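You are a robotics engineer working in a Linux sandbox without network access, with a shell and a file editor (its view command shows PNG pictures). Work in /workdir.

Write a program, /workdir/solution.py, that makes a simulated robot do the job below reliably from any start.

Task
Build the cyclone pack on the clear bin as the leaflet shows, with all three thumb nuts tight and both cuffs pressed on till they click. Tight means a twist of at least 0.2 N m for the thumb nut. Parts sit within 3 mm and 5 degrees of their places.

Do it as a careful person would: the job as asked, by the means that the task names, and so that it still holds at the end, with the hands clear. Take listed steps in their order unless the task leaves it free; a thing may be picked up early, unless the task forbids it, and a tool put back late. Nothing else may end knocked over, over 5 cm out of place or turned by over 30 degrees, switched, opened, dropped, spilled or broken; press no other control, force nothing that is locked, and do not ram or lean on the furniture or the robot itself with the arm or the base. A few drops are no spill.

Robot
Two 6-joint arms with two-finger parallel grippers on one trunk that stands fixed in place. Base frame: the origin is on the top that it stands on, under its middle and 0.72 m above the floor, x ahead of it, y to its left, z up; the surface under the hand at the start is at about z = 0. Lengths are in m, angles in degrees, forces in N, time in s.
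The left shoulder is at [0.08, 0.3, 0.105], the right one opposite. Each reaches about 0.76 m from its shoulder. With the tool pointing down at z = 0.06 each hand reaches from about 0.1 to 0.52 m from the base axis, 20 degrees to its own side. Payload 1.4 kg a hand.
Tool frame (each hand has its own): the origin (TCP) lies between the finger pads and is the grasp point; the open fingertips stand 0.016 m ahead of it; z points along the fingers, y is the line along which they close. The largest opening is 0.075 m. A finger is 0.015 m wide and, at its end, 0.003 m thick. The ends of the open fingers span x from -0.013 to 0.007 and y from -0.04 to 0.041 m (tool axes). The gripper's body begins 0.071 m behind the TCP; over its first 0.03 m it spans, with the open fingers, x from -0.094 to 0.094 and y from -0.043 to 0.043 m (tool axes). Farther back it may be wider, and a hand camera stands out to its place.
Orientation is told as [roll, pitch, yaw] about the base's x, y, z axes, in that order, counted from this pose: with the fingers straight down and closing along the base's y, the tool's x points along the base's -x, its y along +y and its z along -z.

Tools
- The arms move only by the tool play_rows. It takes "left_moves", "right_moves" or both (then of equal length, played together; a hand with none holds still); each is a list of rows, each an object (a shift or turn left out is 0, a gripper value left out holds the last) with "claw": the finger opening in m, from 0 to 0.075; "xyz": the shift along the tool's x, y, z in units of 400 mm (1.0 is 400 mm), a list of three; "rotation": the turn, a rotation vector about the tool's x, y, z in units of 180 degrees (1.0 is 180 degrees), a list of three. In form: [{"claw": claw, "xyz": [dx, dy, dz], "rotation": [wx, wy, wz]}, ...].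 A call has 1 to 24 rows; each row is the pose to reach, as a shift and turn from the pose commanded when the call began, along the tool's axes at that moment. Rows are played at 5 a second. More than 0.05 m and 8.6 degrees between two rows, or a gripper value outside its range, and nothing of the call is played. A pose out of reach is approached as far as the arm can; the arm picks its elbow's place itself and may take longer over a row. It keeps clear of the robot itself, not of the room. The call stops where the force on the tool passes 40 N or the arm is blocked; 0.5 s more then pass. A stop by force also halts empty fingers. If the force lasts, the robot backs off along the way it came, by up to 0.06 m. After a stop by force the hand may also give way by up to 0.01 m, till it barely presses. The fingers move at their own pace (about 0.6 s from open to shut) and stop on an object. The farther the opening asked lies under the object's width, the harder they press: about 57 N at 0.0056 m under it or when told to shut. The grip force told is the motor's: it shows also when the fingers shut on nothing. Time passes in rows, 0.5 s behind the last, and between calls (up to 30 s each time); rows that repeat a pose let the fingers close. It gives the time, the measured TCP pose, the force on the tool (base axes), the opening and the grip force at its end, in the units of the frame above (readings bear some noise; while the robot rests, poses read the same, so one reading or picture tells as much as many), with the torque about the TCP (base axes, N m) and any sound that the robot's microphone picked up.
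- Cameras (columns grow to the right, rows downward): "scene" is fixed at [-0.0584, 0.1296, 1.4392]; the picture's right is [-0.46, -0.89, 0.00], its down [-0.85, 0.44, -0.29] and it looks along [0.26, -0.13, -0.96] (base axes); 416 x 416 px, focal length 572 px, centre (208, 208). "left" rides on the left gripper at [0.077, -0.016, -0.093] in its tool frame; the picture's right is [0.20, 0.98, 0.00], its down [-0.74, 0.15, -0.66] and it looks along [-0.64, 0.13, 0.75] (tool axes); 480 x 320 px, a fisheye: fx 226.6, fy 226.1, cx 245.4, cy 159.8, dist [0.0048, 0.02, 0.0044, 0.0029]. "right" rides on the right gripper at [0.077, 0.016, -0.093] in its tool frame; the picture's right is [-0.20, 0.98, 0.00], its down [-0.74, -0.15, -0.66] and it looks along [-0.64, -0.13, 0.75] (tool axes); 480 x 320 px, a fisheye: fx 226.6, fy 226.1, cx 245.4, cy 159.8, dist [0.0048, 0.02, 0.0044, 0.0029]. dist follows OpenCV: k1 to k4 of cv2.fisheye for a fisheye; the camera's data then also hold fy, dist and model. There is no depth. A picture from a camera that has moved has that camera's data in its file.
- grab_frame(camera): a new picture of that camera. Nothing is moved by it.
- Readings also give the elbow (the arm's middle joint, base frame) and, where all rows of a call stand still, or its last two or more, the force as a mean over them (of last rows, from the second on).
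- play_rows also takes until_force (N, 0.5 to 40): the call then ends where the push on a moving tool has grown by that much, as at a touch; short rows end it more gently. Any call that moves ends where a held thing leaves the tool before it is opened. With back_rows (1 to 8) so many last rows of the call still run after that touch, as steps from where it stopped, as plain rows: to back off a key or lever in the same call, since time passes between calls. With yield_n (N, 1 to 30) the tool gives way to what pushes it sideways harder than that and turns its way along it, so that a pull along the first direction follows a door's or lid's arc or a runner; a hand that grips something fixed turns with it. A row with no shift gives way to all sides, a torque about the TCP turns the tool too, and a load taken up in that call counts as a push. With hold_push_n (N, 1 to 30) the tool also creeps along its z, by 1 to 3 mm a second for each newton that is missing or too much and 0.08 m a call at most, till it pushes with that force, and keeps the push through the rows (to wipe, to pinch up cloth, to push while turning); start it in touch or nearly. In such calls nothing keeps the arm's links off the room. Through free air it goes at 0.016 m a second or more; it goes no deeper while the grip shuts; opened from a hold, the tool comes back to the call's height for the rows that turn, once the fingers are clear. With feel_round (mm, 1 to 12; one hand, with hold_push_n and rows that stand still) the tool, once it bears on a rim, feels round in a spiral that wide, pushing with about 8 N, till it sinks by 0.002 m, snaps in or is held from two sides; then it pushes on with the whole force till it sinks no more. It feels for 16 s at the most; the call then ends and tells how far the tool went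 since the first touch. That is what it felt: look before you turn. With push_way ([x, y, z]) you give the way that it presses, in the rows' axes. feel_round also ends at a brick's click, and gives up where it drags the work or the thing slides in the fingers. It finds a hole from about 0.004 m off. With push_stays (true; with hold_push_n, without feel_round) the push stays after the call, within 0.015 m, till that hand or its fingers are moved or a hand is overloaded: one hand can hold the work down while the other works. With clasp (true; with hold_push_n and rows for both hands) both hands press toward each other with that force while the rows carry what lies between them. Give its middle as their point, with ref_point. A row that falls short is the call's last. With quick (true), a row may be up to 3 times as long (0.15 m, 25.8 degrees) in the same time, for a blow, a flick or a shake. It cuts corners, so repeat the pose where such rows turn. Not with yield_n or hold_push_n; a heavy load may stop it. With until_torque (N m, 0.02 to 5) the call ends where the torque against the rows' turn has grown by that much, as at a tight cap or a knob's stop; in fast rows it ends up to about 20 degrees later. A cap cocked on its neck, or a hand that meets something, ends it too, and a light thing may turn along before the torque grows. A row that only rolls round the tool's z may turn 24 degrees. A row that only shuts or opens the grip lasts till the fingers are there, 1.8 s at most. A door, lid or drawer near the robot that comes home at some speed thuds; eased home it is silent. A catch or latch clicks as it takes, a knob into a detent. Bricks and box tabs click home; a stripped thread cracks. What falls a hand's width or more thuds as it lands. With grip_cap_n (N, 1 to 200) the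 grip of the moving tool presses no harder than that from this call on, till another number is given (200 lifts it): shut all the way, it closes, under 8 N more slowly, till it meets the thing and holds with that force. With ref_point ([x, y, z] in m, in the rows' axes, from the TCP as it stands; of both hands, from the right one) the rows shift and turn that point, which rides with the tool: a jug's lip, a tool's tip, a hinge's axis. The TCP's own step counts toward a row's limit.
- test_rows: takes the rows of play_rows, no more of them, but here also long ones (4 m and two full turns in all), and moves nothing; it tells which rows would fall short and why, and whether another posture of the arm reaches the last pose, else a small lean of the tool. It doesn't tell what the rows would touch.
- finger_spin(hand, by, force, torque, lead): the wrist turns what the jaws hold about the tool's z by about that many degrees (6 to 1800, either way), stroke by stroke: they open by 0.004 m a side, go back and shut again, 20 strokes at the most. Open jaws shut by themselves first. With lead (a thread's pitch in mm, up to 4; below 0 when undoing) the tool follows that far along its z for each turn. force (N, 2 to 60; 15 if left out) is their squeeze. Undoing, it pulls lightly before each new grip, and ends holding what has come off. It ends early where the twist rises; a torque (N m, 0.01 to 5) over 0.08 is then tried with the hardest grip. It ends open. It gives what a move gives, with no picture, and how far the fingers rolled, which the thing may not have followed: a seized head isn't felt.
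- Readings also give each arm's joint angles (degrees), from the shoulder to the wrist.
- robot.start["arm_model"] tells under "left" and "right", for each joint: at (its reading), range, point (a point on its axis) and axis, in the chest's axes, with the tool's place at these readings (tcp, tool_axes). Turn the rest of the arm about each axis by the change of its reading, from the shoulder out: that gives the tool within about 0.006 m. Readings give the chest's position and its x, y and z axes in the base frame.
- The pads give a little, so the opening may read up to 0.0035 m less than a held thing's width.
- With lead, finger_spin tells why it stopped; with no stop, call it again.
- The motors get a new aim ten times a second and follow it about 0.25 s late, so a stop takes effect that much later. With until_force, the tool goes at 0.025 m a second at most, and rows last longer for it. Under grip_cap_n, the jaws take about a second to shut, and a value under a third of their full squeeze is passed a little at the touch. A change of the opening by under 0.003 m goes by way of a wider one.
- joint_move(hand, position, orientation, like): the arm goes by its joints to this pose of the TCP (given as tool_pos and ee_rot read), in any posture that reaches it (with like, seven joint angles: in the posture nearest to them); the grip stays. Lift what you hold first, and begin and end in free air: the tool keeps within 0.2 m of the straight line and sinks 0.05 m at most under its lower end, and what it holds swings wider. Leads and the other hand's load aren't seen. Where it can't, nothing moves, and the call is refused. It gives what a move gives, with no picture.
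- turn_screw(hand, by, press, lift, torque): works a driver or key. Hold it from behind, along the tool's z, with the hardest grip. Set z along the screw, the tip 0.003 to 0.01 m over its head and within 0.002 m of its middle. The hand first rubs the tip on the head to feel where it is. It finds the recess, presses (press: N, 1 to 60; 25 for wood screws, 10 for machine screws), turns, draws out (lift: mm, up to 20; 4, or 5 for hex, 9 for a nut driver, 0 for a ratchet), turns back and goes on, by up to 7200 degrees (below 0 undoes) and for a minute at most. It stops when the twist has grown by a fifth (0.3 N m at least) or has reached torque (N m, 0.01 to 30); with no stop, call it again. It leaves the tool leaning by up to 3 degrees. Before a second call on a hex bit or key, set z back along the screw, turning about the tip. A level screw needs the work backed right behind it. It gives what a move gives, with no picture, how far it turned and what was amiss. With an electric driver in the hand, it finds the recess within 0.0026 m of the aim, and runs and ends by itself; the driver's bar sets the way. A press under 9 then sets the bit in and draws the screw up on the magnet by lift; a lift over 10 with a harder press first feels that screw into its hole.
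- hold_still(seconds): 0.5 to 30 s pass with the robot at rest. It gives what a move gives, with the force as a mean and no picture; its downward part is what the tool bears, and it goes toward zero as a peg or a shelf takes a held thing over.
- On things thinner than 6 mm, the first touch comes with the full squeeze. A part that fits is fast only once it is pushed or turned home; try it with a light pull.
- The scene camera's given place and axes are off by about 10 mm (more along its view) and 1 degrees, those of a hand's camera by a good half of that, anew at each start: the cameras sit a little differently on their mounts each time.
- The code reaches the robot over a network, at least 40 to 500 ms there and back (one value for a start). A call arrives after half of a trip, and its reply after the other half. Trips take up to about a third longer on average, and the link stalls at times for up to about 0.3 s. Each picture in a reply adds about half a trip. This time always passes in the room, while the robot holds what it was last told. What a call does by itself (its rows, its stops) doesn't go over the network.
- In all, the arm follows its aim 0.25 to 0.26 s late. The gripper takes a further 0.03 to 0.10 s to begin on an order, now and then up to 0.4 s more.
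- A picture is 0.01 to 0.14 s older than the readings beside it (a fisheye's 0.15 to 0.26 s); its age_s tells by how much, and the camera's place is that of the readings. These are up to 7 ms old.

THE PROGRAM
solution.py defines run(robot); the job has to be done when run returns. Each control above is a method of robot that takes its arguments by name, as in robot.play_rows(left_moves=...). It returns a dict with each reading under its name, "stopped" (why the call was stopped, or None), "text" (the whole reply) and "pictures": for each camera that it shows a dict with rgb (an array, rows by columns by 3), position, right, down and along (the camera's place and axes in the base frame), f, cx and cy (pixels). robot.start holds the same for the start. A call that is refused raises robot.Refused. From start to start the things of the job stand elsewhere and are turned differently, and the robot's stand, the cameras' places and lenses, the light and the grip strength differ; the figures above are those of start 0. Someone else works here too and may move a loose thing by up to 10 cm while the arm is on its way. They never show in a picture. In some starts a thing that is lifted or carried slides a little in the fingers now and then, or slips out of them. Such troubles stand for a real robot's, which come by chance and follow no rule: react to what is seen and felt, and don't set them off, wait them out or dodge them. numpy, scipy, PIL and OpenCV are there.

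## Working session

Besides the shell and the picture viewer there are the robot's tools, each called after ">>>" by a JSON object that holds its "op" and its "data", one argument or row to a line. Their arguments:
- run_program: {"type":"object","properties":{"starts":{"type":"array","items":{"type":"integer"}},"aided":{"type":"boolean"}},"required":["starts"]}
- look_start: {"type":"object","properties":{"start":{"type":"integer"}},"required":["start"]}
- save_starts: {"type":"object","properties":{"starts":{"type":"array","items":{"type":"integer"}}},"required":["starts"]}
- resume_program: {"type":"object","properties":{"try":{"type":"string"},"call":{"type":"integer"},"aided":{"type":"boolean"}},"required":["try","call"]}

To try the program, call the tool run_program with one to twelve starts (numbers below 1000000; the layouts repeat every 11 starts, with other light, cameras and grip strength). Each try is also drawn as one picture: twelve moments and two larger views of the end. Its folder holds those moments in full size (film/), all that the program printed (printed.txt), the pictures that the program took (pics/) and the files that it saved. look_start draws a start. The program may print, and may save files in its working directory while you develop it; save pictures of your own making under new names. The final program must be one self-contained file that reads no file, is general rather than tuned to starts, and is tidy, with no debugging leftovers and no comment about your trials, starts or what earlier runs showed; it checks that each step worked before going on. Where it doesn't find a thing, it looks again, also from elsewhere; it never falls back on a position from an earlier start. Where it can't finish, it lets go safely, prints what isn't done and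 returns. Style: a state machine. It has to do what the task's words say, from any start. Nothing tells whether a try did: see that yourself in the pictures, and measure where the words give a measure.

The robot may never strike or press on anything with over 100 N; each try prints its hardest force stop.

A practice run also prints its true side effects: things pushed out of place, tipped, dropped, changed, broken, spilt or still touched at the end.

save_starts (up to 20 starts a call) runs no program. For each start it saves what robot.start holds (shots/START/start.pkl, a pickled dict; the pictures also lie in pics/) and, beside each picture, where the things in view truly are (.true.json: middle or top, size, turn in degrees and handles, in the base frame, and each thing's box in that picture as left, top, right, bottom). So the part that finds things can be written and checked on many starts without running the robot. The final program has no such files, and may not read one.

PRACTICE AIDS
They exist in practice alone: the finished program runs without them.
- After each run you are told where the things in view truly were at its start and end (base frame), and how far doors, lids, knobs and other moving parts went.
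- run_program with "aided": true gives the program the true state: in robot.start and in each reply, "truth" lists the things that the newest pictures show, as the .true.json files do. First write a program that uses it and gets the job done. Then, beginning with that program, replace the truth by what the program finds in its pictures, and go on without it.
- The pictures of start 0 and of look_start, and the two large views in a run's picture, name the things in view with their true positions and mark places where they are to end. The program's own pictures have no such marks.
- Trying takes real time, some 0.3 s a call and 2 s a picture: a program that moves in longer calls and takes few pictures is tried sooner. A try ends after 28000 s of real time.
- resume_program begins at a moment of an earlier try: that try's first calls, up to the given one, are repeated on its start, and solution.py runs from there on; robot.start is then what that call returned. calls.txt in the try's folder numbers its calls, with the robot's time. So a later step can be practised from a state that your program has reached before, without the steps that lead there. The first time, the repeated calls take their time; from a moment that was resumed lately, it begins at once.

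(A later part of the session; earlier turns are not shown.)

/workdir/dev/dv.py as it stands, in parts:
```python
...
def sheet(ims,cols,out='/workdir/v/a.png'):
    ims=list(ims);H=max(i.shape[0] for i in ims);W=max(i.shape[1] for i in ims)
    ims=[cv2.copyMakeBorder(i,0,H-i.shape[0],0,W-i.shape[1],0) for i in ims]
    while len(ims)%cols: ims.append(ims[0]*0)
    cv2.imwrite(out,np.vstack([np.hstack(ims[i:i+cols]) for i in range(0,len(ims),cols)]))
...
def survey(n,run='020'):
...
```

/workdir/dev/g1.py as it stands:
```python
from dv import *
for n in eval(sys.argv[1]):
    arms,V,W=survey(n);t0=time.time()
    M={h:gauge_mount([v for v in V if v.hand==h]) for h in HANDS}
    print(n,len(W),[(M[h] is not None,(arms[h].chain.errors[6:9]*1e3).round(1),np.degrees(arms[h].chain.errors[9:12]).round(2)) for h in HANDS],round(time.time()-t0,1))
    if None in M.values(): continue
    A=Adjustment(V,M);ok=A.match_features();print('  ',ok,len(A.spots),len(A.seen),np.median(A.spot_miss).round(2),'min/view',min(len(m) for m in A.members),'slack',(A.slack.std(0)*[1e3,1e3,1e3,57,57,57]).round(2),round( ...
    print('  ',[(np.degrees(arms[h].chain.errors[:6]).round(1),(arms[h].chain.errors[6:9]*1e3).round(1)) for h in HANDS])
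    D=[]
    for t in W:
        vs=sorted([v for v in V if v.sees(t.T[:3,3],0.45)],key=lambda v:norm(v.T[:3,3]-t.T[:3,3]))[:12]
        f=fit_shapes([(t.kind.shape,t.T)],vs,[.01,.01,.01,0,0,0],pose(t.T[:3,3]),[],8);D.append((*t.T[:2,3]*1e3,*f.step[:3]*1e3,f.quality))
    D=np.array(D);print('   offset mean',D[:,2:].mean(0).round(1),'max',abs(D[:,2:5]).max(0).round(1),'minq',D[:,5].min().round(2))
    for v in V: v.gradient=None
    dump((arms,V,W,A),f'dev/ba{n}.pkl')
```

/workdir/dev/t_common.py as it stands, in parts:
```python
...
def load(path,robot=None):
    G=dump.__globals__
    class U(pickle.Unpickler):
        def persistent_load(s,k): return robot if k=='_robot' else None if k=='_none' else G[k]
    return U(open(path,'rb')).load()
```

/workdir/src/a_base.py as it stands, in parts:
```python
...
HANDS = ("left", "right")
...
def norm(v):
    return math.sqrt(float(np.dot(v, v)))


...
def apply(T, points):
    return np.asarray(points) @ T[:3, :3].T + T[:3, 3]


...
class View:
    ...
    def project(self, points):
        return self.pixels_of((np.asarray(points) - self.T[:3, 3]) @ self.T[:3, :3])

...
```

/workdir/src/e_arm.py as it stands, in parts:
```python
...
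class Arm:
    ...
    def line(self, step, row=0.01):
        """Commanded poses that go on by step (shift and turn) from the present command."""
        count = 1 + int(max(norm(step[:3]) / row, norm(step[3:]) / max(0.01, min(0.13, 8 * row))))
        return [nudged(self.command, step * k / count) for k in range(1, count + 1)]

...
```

```bash
cd /workdir; cat dev/t1.py dev/t3.py
```

```text
import os
LOG=[];TR=[]
def true_pose(th):
    best=None
    for t in TR:
        if t['name']!=th.kind.name: continue
        T=pose([*t['centre'][:2],0],yaw_turn(t[YK(t)]+90))
        if th.kind.eared: T=T@pose([-0.0111,0,0])
        if t['centre'][2]<0.05 and (best is None or norm(T[:3,3]-th.T[:3,3])<norm(best[:3,3]-th.T[:3,3])): best=T
    return best
def YK(t): return [k for k in t if 'turn' in k or 'yaw' in k][0]

def mm(x): return (np.array(x)*np.r_[[1e3]*3,[57.3]*3][:len(x)]).round(2)
def run(robot):
    rig=Rig(robot);call=rig.call;N=[0]
    def counted(name,**kw):
        r=call(name,**kw);N[0]+=1
        if 'truth' in r: TR[:]=r['truth']['things'] if isinstance(r['truth'],dict) else r['truth']
        if r.get('stopped'): print('   stopped:',r['stopped'][:90])
        if name not in('grab_frame','test_rows'):
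            extra=[l for l in r['text'].split('\n') if not l.startswith(('stopped in','time','left_','right_','chest','left joints','right joints'))]
            if extra: print('   text:',extra)
        return r
    if RESUME:
        N[0],arms,W=load(RESUME)
        for h in HANDS: arms[h].rig=rig;arms[h].in_step=False
        rig.arms=arms
        for t in W:
            if t.fitted: t.T[2,3]=t.kind.seat
    else: W=world0(rig)
    rig.call=counted
    B=[t for t in W if t.kind is BIN][0]
    try:
        for n,(kind,k) in enumerate(STEPS):
            if n<sum(t.fitted for t in W): continue
            for a in rig.arms.values(): a.rig=None
            dump((N[0],rig.arms,W),f'state{n}.pkl')
            for a in rig.arms.values(): a.rig=rig
            if n>=LAST: break
            print('==',n,kind.name,'call',N[0]);step(rig,W,B,kind,k,n)
    finally: dump(LOG,'log.pkl')
def look(arm,tag,W,**kw):
    v=arm.look();import copy;w=copy.copy(v);LOG.append((tag,w,[(t.kind.name,t.T.copy(),t.fitted) for t in W],kw));return v
def park(arm,W):
    q=arm.chain.solve(pose([0.27,0.3*SIDE[arm.hand],0.2],tool_axes(0,30)))
    if np.abs(q-arm.q).max()>0.1:
        r=plan_route(arm,arm.q,q,hand_spheres(arm.hand,arm.opening),np.vstack([FIXTURES]+[t.bulk() for t in W]));arm.travel(r[1:])
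def step(rig,W,B,kind,k,n,again=False):
    if kind is NUT: return nut(rig,W,B,k,n)
    th=[t for t in W if t.kind is kind and not t.fitted][0];arm=rig.arms['left' if th.T[1,3]>0 else 'right']
    park(rig.arms['left' if arm.hand=='right' else 'right'],W)
    rings=np.vstack([FIXTURES]+[t.bulk() for t in W if t is not th]);F=plan_transfers(arm,th,seat_of(B,kind,k),rings)
    for f in F:
        route=plan_route(arm,arm.q,f.pick.path[0],hand_spheres(arm.hand,max(arm.opening,f.pick.opening)),np.vstack([rings,th.bulk()]))
        if route and arm.allows([*route[1:],f.pick.path[1]]): break
        print('   refused',f.tilt,f.pick.bearing)
    print(arm.hand,'tilt',f.tilt,f.pick.bearing,f.place.bearing)
    arm.travel(route[1:],claw=f.pick.opening)
    v=look(arm,(n,'pre'),W);P=true_pose(th)
    if P is None: rig.call('grab_frame',camera='scene');P=true_pose(th)
    if P is not None and not again and (kind.eared or norm(P[:3,3]-th.T[:3,3])>0.004):
        print(' truth',P[:3,3],yaw_of(P),'had',th.T[:3,3],yaw_of(th.T));th.T=P;return step(rig,W,B,kind,k,n,True)
    others=[(t.kind.shape,t.T) for t in W if t is not th and t.kind is not RACK]
    fit=fit_shapes([(kind.shape,th.T)],[v],[.003,.003,.0003,0,0,0.1*kind.eared],th.T,others,6);print(' pre',round(fit.quality,2),fit.count,mm(fit.step),mm(fit.spread));th.T=fit.T@th.T
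    G=grasp_pose(kind,f.pick.bearing,f.tilt);T=th.T@G
    arm.glide(shifted(T,UP*0.008),0.008);arm.glide(T,0.002);print(' at',mm(gap(T,arm.pose())));ok=arm.settle(T,(0.0007,0.0012,0.02));print(' settled',ok,mm(gap(T,arm.pose())))
    look(arm,(n,'open'),W)
    r=arm.grip(0.0,grip_cap_n=GRIP.get(kind,200));r=arm.grip(0.0);print(' grip',arm.opening,r[arm.hand+'_gripper_force'],mm(gap(T,arm.pose())))
    held=inverse(arm.pose())@th.T;c=apply(held,[0,0,kind.tips+0.008]);held[1,3]-=c[1]
    arm.shift(UP*f.pick.rise,0.008)
    frame=pose([0,0,kind.tips+0.008],yaw_turn(f.pick.bearing))
    def inhand(tag):
        v=look(arm,(n,tag),W,held=held,frame=frame,kind=kind.name);T=v.tool@held
        fit=fit_shapes([(kind.shape,T)],[v],[.0007,.0003,.0007,.006,.03,0.02*kind.eared],T@frame,[],4);print(' ',tag,round(fit.quality,2),fit.count,mm(fit.step),mm(fit.spread))
        return v,inverse(v.tool)@fit.T@T
    v,held2=inhand('lifted')
    body=np.vstack([hand_spheres(arm.hand,kind.width),np.c_[apply(held,kind.skin),np.zeros(len(kind.skin))]])
    arm.travel(plan_route(arm,arm.q,f.place.path[0],body,rings)[1:],pace=0.7)
    seat=f.seat;up=kind.entry-kind.seat+0.005
    arm.glide(shifted(seat,UP*up)@inverse(held2),0.006)
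    for it in range(2):
        v,held2=inhand('hover')
        pack=[(t.kind.shape,t.T) for t in W if t.fitted or t is B]
        fit=fit_shapes(pack,[v],[.001]*3+[.003]*3,shifted(B.T,UP*0.12),[(kind.shape,v.tool@held2)],4);print('  pack',round(fit.quality,2),fit.count,mm(fit.step),mm(fit.spread))
        seat=fit.T@f.seat;H=shifted(seat,UP*up)@inverse(held2);print('  part off',mm(gap(shifted(seat,UP*up),arm.pose()@held2)))
        if it==0: ok=arm.settle(H,(0.0004,0.002,0.006),5);print('  settled',ok,mm(gap(H,arm.pose())))
    def state(tag): 
        g=gap(seat,arm.pose()@held2);print('  ',tag,mm(g),arm.force,arm.moment,arm.opening);return g[2]
    state('before');r=arm.shift(-UP*(up+0.008),0.003,until_force=8);z=state('down')
    if z>0.003:
        look(arm,(n,'stuck'),W,held=held,frame=frame,kind=kind.name)
        way=(arm.command[:3,:3].T@-UP).tolist()
        r=arm.play([arm.command]*2,hold_push_n=PUSH.get(kind,12),feel_round=3,push_way=way);z=state('felt')
        if z>0.003: r=arm.shift(-UP*(z+0.012),0.003,until_force=12);z=state('down2')
    if kind in PUSH:
        for F in (10,20,30):
            arm.play([arm.command]*8,hold_push_n=F,push_way=(arm.command[:3,:3].T@-UP).tolist());state('push')
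    look(arm,(n,'seated'),W,held=held,frame=frame,kind=kind.name)
    arm.grip(min(0.075,kind.width+0.007),grip_cap_n=200);state('opened');th.T=f.seat;th.fitted=True
    arm.glide(shifted(arm.pose(),UP*f.place.rise),0.008);look(arm,(n,'after'),W)
GRIP={};PUSH={INLET_CUFF:28,OUTLET_CUFF:28}

def swing(arm,centre,tilt,headings):
    return [arm.chain.solve(pose(centre,yaw_turn(h))@grasp_pose(NUT,0,tilt),1.0) for h in headings]
def nut(rig,W,B,k,n):
    kind=NUT;k=NK[k];th=[t for t in W if t.kind is kind and not t.fitted and t.T[1,3]>0.2][0];arm=rig.arms['left']
    park(rig.arms['right'],W)
    rings=np.vstack([FIXTURES]+[t.bulk() for t in W if t is not th]);S=seat_of(B,kind,k)
    picks=[(plan_reach(arm,b,th.T@grasp_pose(kind,b,tilt),0.03,kind.width,(0.008,0.0055,0.004),rings),tilt) for tilt in (TILT,) for b in range(0,360,15)]
    pick,tilt=min([p for p in picks if p[0]],key=lambda p:p[0].cost)
    hs=np.arange(-180,180,4);body=hand_spheres('left',0.036)
    ok=[h for h in hs if all(swing(arm,S[:3,3]+UP*z,tilt,[h])[0] is not None for z in (0,0.02)) and clearance(placed_spheres(pose(S[:3,3],yaw_turn(h))@grasp_pose(NUT,0,tilt),body),rings)>0.003]
    print('headings',ok);hi,lo=max(ok),min(ok)
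    route=plan_route(arm,arm.q,pick.path[0],hand_spheres(arm.hand,max(arm.opening,pick.opening)),np.vstack([rings,th.bulk()]));arm.travel(route[1:],claw=pick.opening)
    v=look(arm,(n,'pre'),W);others=[(t.kind.shape,t.T) for t in W if t is not th and t.kind is not RACK]
    P=true_pose(th);th.T=pose(P[:3,3],th.T[:3,:3])
    fit=fit_shapes([(kind.shape,th.T)],[v],[.003,.003,.0003,0,0,0],th.T,others,6);print(' pre',round(fit.quality,2),fit.count,mm(fit.step),mm(fit.spread));th.T=fit.T@th.T
    T=th.T@grasp_pose(kind,pick.bearing,tilt)
    arm.glide(shifted(T,UP*0.008),0.008);arm.glide(T,0.002);ok=arm.settle(T,(0.0007,0.0008,0.02));print(' settled',ok,mm(gap(T,arm.pose())))
    look(arm,(n,'open'),W)
    arm.grip(0.0);arm.grip(0.0);print(' grip',arm.opening)
    th.T=th.T@pose(R=yaw_turn(pick.bearing));held=inverse(arm.pose())@th.T;c=apply(held,[0,0,0.008]);held[1,3]-=c[1]
    arm.shift(UP*0.03,0.008);frame=pose([0,0,0.008])
    def inhand(tag):
        v=look(arm,(n,tag),W,held=held,frame=frame,kind=kind.name);T=v.tool@held
        fit=fit_shapes([(kind.shape,T)],[v],[.0007,.0003,.0007,.006,.03,0],T@frame,[],4);print(' ',tag,round(fit.quality,2),fit.count,mm(fit.step),mm(fit.spread))
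        return v,inverse(v.tool)@fit.T@T
    v,held2=inhand('lifted')
    body=np.vstack([hand_spheres(arm.hand,kind.width),np.c_[apply(held,kind.skin),np.zeros(len(kind.skin))]])
    arm.travel(plan_route(arm,arm.q,swing(arm,S[:3,3]+UP*0.02,tilt,[hi])[0],body,rings)[1:],pace=0.7)
    seat0=pose(S[:3,3],yaw_turn(hi));up=0.014
    arm.glide(shifted(seat0,UP*up)@inverse(held2),0.004)
    for it in range(2):
        v,held2=inhand('hover')
        pack=[(t.kind.shape,t.T) for t in W if t.fitted or t is B]
        fit=fit_shapes(pack,[v],[.001]*3+[.003]*3,shifted(B.T,UP*0.12),[(kind.shape,v.tool@held2)],4);print('  pack',round(fit.quality,2),fit.count,mm(fit.step),mm(fit.spread))
        seat=fit.T@seat0;H=shifted(seat,UP*up)@inverse(held2);print('  part off',mm(gap(shifted(seat,UP*up),arm.pose()@held2)))
        if it==0: ok=arm.settle(H,(0.0004,0.002,0.01),5);print('  settled',ok,mm(gap(H,arm.pose())))
    def state(tag):
        P=arm.pose()@held2;print('  ',tag,mm(P[:3,3]-seat[:3,3]),'yaw',round(yaw_of(P),1),'lean',round(lean_of(P),1),arm.force,arm.moment,arm.opening);return P[2,3]-seat[2,3]
    state('before');arm.shift(-UP*0.012,0.002);z=state('down')
    look(arm,(n,'on'),W,held=held,frame=frame,kind=kind.name)
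    def sweep(a,b,z,row,**kw):
        hs=np.linspace(a,b,2+int(abs(b-a)/row))[1:]
        cs=[arm.chain.forward(arm.chain.solve(pose(seat[:3,3]+UP*z,yaw_turn(h))@inverse(held2),0.5)) for h in hs]
        return arm.play(cs+cs[-1:],**kw)
    for s in range(STROKES):
        sweep(hi,lo,z-(0.005 if s<2 else 0.002),4 if s<2 else 7.5,until_torque=0.35);stop=arm.stopped;z=state(f'turn{s}')
        if stop and s>1: break
        here=yaw_of(arm.pose()@held2)
        arm.glide(arm.pose(),0.004)
        arm.grip(0.034)
        if s<3 or s%4==0: look(arm,(n,'let go'),W)
        sweep(here,hi,z,7.5);state('   back');
        if s<3 or s%4==0: look(arm,(n,'back'),W)
        arm.grip(0.0)
    look(arm,(n,'seated'),W,held=held,frame=frame,kind=kind.name)
    arm.grip(0.034);th.T=seat0;th.fitted=True
    arm.glide(shifted(arm.pose(),UP*0.02),0.008);look(arm,(n,'after'),W)
NK=[1,0,2];TILT=20;STROKES=40
def run(robot):
    rig=Rig(robot);N,arms,W=load('/workdir/runs/016_start0/state16.pkl');call=rig.call
    for h in HANDS: rig.arms[h].chain.errors=arms[h].chain.errors
    def counted(name,**kw):
        r=call(name,**kw)
        if 'truth' in r: TR[:]=r['truth']['things'] if isinstance(r['truth'],dict) else r['truth']
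        if name not in('grab_frame','test_rows'):
            extra=[l for l in r['text'].split('\n') if not l.startswith(('time','left_','right_','chest','left joints','right joints'))]
            if extra: print('   text:',extra)
        return r
    rig.call=counted
    B=[t for t in W if t.kind is BIN][0];arm=rig.arms['left'];S=seat_of(B,NUT,1)
    arm.grip(0.034);arm.get_in_step()
    y0=yaw_of(arm.pose()@pose(R=tool_axes(0,20).T));C=arm.command.copy();c=C[:3,3]+C[:3,:3]@PAD
    for a in []:
        T=pose(c,yaw_turn(-a))@pose(-c)@C
        arm.play([T]*4);print(a,round(wrap(y0-yaw_of(arm.pose()@pose(R=tool_axes(0,20).T))),1),arm.moment,arm.force,arm.opening)
        if arm.moment[2]>0.9: break
    arm.grip(0.034);print(round(wrap(y0-yaw_of(arm.pose()@pose(R=tool_axes(0,20).T))),1),arm.moment)
    arm.glide(shifted(arm.pose(),UP*0.02),0.008)
    park(arm,W)
    g=[t for t in W if t.kind is INLET_CUFF][0];arm=rig.arms['right']
    rings=np.vstack([FIXTURES]+[t.bulk() for t in W if t is not g])
    p=min([p for p in [plan_reach(arm,b,g.T@grasp_pose(INLET_CUFF,b,26),0.03,0.031,(0.005,),rings) for b in range(0,360,15)] if p],key=lambda p:p.cost)
    arm.travel(plan_route(arm,arm.q,p.path[0],hand_spheres('right',p.opening),np.vstack([rings,g.bulk()]))[1:],claw=p.opening)
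    arm.glide(p.T,0.003);arm.settle(p.T,(0.0007,0.001,0.02));arm.grip(0);arm.grip(0);P=arm.pose();look(arm,'g0',W)
    q0=arm.q.copy();T,J=arm.chain.jacobian(q0);KP=np.array([80,80,80,10,10,10.])
    for F in (3,6,9,12,15,18,22,26,30,20,10,0):
        C=arm.chain.forward(q0+J[:3].T@(-UP*F)/KP);arm.play(arm.line(gap(arm.command,C),0.004)+[C]*2);print('green',F,mm(gap(P,arm.pose())),arm.force,arm.moment,arm.opening)
    look(arm,'g',W)
    for F in (-3,-6,-9,0):
        C=arm.chain.forward(q0+J[:3].T@(-UP*F)/KP);arm.play(arm.line(gap(arm.command,C),0.004)+[C]*2);print('green',F,mm(gap(P,arm.pose())),arm.force,arm.moment,arm.opening)
    arm.grip(p.opening);arm.glide(shifted(arm.pose(),UP*0.03),0.008);look(arm,'g1',W);dump(LOG,'log.pkl')
    print([t for t in TR if 'cuff' in t['name']])
```

```bash
cd /workdir; cat > dev/g2.py <<'EOF'
from dv import *
ims=[]
for n in (0,3):
  arms,V,W=survey(n)
  for h in HANDS:
    views=[v for v in V if v.hand==h];view=views[0]
    im=np.mean([v.rgb for v in views],0).astype(np.uint8)[:,:,::-1];im=cv2.resize(im,None,fx=1.5,fy=1.5)
    half=np.mean([v.opening for v in views])/2;print(half)
    share = np.linspace(0.05, 0.92, 12)[:, None]
    lines = [(edge + [0, half, 0]) * [1, side, 1] for side in (1, -1) for edge in FINGER_EDGES]
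    points = np.vstack([a + share * (b - a) for a, b in lines])
    ahead = np.vstack([a + (share + 0.01) * (b - a) for a, b in lines])
    pixels=view.project(apply(view.tool,points))
    along = (view.project(apply(view.tool, ahead)) - pixels) * np.repeat([1, -1], len(points) // 2)[:, None]
    normals = np.c_[-along[:, 1], along[:, 0]] / np.linalg.norm(along, axis=1)[:, None]
    for p,q in zip(pixels,normals):
        a=tuple(int(x) for x in p*1.5);b=tuple(int(x) for x in (p+6*q)*1.5);cv2.line(im,a,b,(0,255,255),1);cv2.circle(im,a,1,(0,0,255),-1)
    ims.append(im)
sheet(ims,2)
EOF
python3 dev/g2.py
```

```text
0.0374
0.03745
0.0375
0.037599999999999995
```

View /workdir/v/a.png

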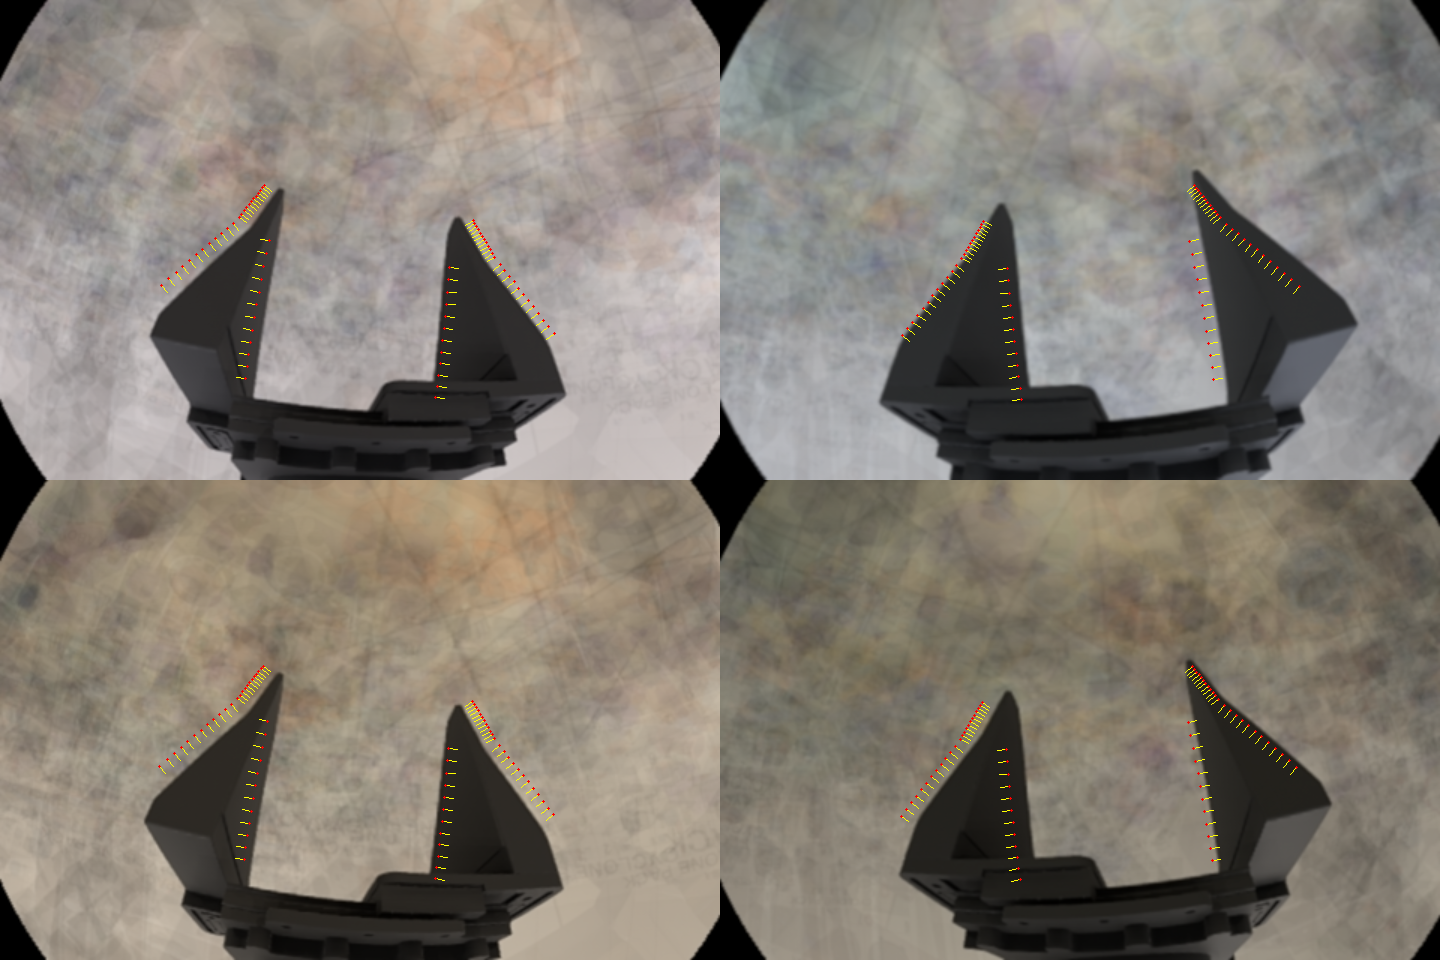

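```bash
cd /workdir; sed -i 's/along = (view.project(apply(view.tool, ahead)) - pixels) \* np.repeat(\[1, -1\]/along = (view.project(apply(view.tool, ahead)) - pixels) * np.repeat([-1, 1]/' src/c_gauge.py; time python3 dev/g1.py "range(11)"
```

```text
0 16 [(True, array([ -0.4,  -1.7, -13.1]), array([-0.47,  0.15,  0.47])), (True, array([-3.8,  4.4, -0.5]), array([-0.09,  0.02,  0.06]))] 0.7
   True 662 3225 0.2 min/view 0 slack [0.14 0.18 0.12 0.03 0.03 0.04] 10.2
   [(array([ 0.4,  0.2, -0.9, -0.9,  0.1,  6.7]), array([ -0.5,  -1.5, -13.1])), (array([-0.8, -0.5, -0.7,  2.5, -2.1,  0.8]), array([-3.4,  4.6, -0.5]))]
   offset mean [-1.9 -0.9  0.3  0.5] max [3.7 2.5 2.9] minq 0.38
1 18 [(True, array([ -8.3,   3.4, -14.2]), array([-0.72, -0.26, -0.45])), (True, array([ -3. ,   1.3, -12. ]), array([-0.52,  0.06, -0.87]))] 0.9
   True 597 2783 0.18 min/view 0 slack [0.12 0.18 0.12 0.03 0.03 0.04] 10.4
   [(array([-0.5, -0.2, -0.7,  3.6, -0.2, -1.9]), array([ -8.5,   3.7, -14. ])), (array([ 0.3,  0.3, -0.6,  1.8,  0. ,  0.9]), array([ -3.1,   1.6, -12.2]))]
   offset mean [-7.3  1.4 -1.4  0.3] max [12.5  9.2 11.8] minq 0.1
2 16 [(True, array([-5. ,  1.4, -5.4]), array([-0.32, -0.11,  0.16])), (True, array([ 2.3, -0.6, -4.4]), array([-0.24, -0.05, -0.13]))] 0.9
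   True 662 3288 0.19 min/view 0 slack [0.11 0.17 0.13 0.03 0.02 0.04] 10.4
   [(array([ 0.3, -0.1, -0.9, -2. ,  1. ,  3.5]), array([-4.9,  1.8, -5.2])), (array([-0.5,  0.5, -1.3,  0.2, -1. ,  1.8]), array([ 2.8, -0.1, -4.4]))]
   offset mean [ 4.9  1.  -1.6  0.5] max [6.1 1.9 5.5] minq 0.39
3 16 [(True, array([  0.5,  -3.5, -12.3]), array([-0.26, -0.13, -0.53])), (True, array([ -4.6,   2.1, -11.1]), array([-0.38, -0.07,  0.04]))] 0.8
   True 682 3357 0.2 min/view 0 slack [0.15 0.18 0.11 0.03 0.02 0.04] 12.2
   [(array([-0.2,  0. , -0.6, -0.3,  1.7,  0.3]), array([  0.7,  -3.1, -12.3])), (array([ 0.8, -0.3, -0.5, -3.4,  0.6,  1. ]), array([ -4.8,   2.9, -11. ]))]
   offset mean [ 7.1  6.4 -2.7  0.5] max [10.4  8.8  6. ] minq 0.15
4 16 [(True, array([-1.2,  4.5,  1.6]), array([-0.58,  0.01, -0.07])), (True, array([-5. ,  2.6, -2.6]), array([-0.22,  0.33,  0.96]))] 0.6
   True 568 2657 0.2 min/view 0 slack [0.12 0.19 0.11 0.03 0.03 0.04] 8.4
   [(array([-0.4,  0.3, -0.6,  1.8, -1. , -4.8]), array([-0.4,  4.8,  1.5])), (array([ 0.3,  0.3, -1. ,  1. ,  0.3, -4.2]), array([-4.4,  3. , -2.3]))]
   offset mean [-5.5  1.  -1.1  0.5] max [6.7 1.8 6.2] minq 0.42
5 16 [(True, array([-5.8,  3.7,  1.1]), array([-0.51, -0.02,  0.26])), (True, array([1.7, 4.1, 9.3]), array([-0.49, -0.03, -0.09]))] 0.7
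   True 524 2512 0.2 min/view 0 slack [0.11 0.19 0.1  0.03 0.03 0.04] 9.2
   [(array([-0.1, -0. , -0.7,  1.4,  1.9, -1.9]), array([-5.7,  4. ,  0.9])), (array([ 0.6,  0. , -0.7, -0.7,  0.9,  0.4]), array([1.9, 4.4, 9.3]))]
   offset mean [-0.7  5.3 -1.3  0.5] max [3.8 6.8 3.9] minq 0.25
6 16 [(True, array([-2.3, -1.1,  2. ]), array([ 0.22,  0.17, -0.26])), (True, array([ 6.3,  0.2, -2.6]), array([-0.32, -0.06, -0.81]))] 0.8
   True 623 2969 0.2 min/view 0 slack [0.13 0.17 0.11 0.03 0.02 0.04] 11.8
   [(array([ 0.1,  0.1, -0.5, -1.3, -0.4,  1.8]), array([-2.4, -0.7,  2. ])), (array([ 0.4,  0.2, -0.7, -0.8,  2.3, -0.4]), array([ 6.1,  0.3, -2.5]))]
   offset mean [ 4.7 -1.6 -3.6  0.5] max [5.5 2.6 7. ] minq 0.42
7 16 [(True, array([-4.1,  0.3, -2.4]), array([-0.5 ,  0.2 , -0.28])), (True, array([-3.4,  0.4,  3.4]), array([-0.29,  0.19,  0.28]))] 0.7
   True 636 3134 0.2 min/view 0 slack [0.15 0.2  0.13 0.03 0.03 0.03] 9.4
   [(array([ 0.5,  0.4, -0.6, -2.2, -0.4,  0.1]), array([-4.5,  0.9, -2.1])), (array([-0.7,  0.3, -0.6,  1.8,  0.6,  3. ]), array([-3.2,  0.9,  3.4]))]
   offset mean [-0.9 -1.5 -2.7  0.5] max [4.8 4.2 7.2] minq 0.39
8 16 [(True, array([ 0.8, -0.4,  4.2]), array([-0.08,  0.28,  0.38])), (True, array([ 0.3, -0.5, -3. ]), array([-0.25, -0.15,  0.03]))] 0.6
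   True 687 3367 0.21 min/view 0 slack [0.11 0.2  0.11 0.03 0.02 0.04] 9.9
   [(array([-0.2, -0. , -0.6, -2. , -2.1,  2.1]), array([ 0.7, -0.3,  4.2])), (array([-0.8,  0.3, -0.7,  0.3, -1.8, -2.9]), array([ 0.8, -0.5, -2.8]))]
   offset mean [ 5.3 -1.9 -2.9  0.5] max [7.  3.7 5.3] minq 0.39
9 16 [(True, array([-2.3, -6. ,  4. ]), array([-0.39,  0.21, -0.03])), (True, array([-3.6, -1.1, -9.2]), array([-0.33,  0.17,  0.09]))] 0.9
   True 625 3039 0.2 min/view 0 slack [0.13 0.19 0.09 0.03 0.02 0.04] 11.2
   [(array([ 0.4,  0.3, -1. ,  1.5,  1.3, -0.7]), array([-2.2, -5.8,  4. ])), (array([ 0.1,  0.4, -0.8,  2.2,  0.2,  0.3]), array([-3.3, -1. , -9.2]))]
   offset mean [-6.6  1.9 -1.1  0.5] max [7.4 2.8 5.1] minq 0.42
10 18 [(True, array([-1.8,  3.1, -0.7]), array([0.11, 0.32, 0.25])), (True, array([ 4.4, -2.7, 14.8]), array([-0.7 ,  0.22,  0.18]))] 0.9
   True 606 2848 0.24 min/view 0 slack [0.14 0.21 0.12 0.03 0.03 0.04] 10.3
   [(array([ 0.2,  0.8, -0.6, -0. , -0.3,  0.7]), array([-2. ,  3.5, -0.7])), (array([-0.5, -0.1, -0.5,  1.7, -1.4, -2. ]), array([ 4.8, -2.4, 14.8]))]
   offset mean [-4.  -0.5 -3.3  0.5] max [5.5 2.  7.7] minq 0.37
real	2m21.771s
user	2m19.116s
sys	0m2.185s
```

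```bash
cd /workdir; cat > dev/g3.py <<'EOF'
from dv import *
ims=[]
for n in (0,1,3,10):
    arms,V,W,A=load(f'dev/ba{n}.pkl');S=A.spots;sz=np.sqrt(A.spot_spread[:,2,2])*0.5
    print(n,[len(m) for m in A.members])
    ok=sz<0.002;print(ok.sum(),np.histogram(S[ok,2]*1e3,np.arange(-14,15,2))[0])
    im=np.zeros((500,700,3),np.uint8)
    for p in S[ok]:
        c=(0,255,0) if abs(p[2])<0.008 else (0,0,255) if p[2]>0 else (255,0,0)
        cv2.circle(im,(int(350-p[1]*500),int(450-p[0]*500)),2,c,-1)
    for t in W: cv2.circle(im,(int(350-t.T[1,3]*500),int(450-t.T[0,3]*500)),int(t.kind.radius*500),(255,255,255),1)
    ims.append(im)
sheet(ims,2)
EOF
python3 dev/g3.py
```

```text
0 [54, 82, 130, 94, 66, 51, 131, 98, 71, 74, 79, 145, 160, 131, 0, 110, 99, 92, 54, 67, 59, 42, 77, 50, 87, 95, 122, 158, 97, 145, 158, 75, 5, 56, 69, 50, 41, 51]
510 [ 0  0  0  0  1  3  9 10 19 10  9  6  9 13]
1 [60, 77, 127, 74, 42, 25, 95, 39, 24, 34, 63, 117, 116, 108, 0, 96, 88, 83, 18, 43, 46, 71, 83, 45, 82, 113, 143, 160, 96, 134, 160, 64, 1, 53, 57, 49, 31, 66]
473 [0 0 1 2 1 2 4 7 7 7 6 3 8 3]
3 [50, 88, 130, 66, 47, 39, 120, 108, 54, 80, 87, 131, 158, 136, 0, 107, 100, 89, 45, 39, 72, 96, 92, 49, 91, 87, 130, 143, 102, 171, 199, 101, 0, 82, 75, 60, 57, 76]
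538 [ 0  1  0  0  2  8  9  9 10  6  6  9  6 10]
10 [36, 69, 88, 52, 35, 33, 119, 84, 47, 59, 65, 144, 142, 142, 4, 86, 94, 62, 42, 7, 64, 50, 55, 62, 108, 80, 106, 128, 87, 107, 127, 85, 0, 91, 98, 83, 74, 33]
434 [ 1  0  2  2 10 10 14 14 11 11  7  6  7  4]
```

View /workdir/v/a.png

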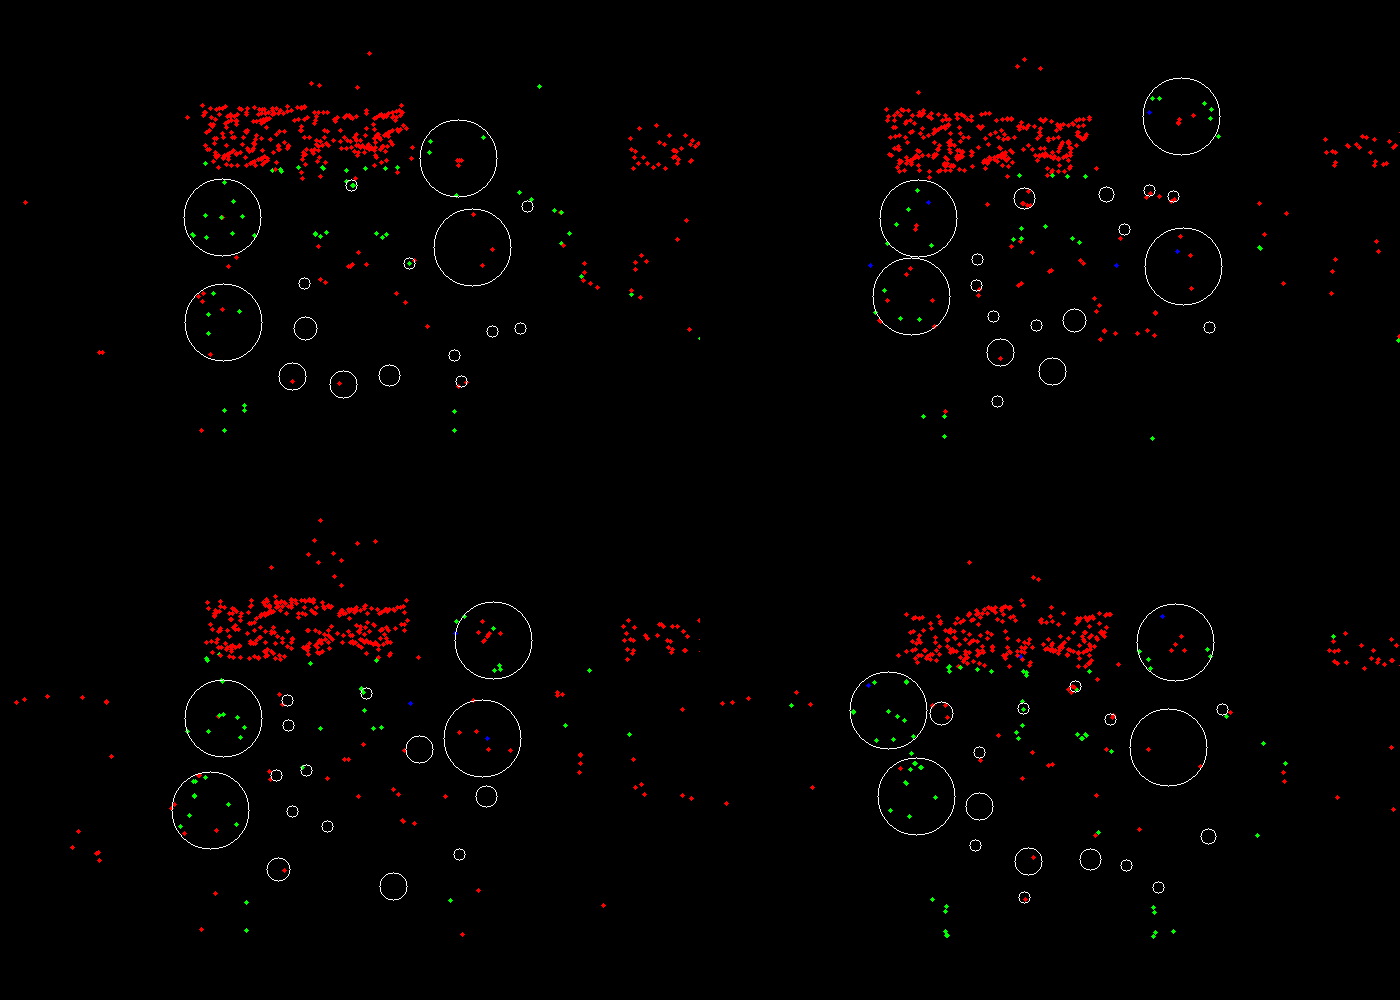

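```bash
cd /workdir; cat > dev/g4.py <<'EOF'
from dv import *
n=int(sys.argv[1]);arms,V,W,A=load(f'dev/ba{n}.pkl')
sheet([V[i].rgb[:,:,::-1] for i in eval(sys.argv[2])],4)
EOF
python3 dev/g4.py 1 "[2,4,6,8,10,12,14,16,18,20,22,24,27,30,33,36]"
```

```text
(no output)
```

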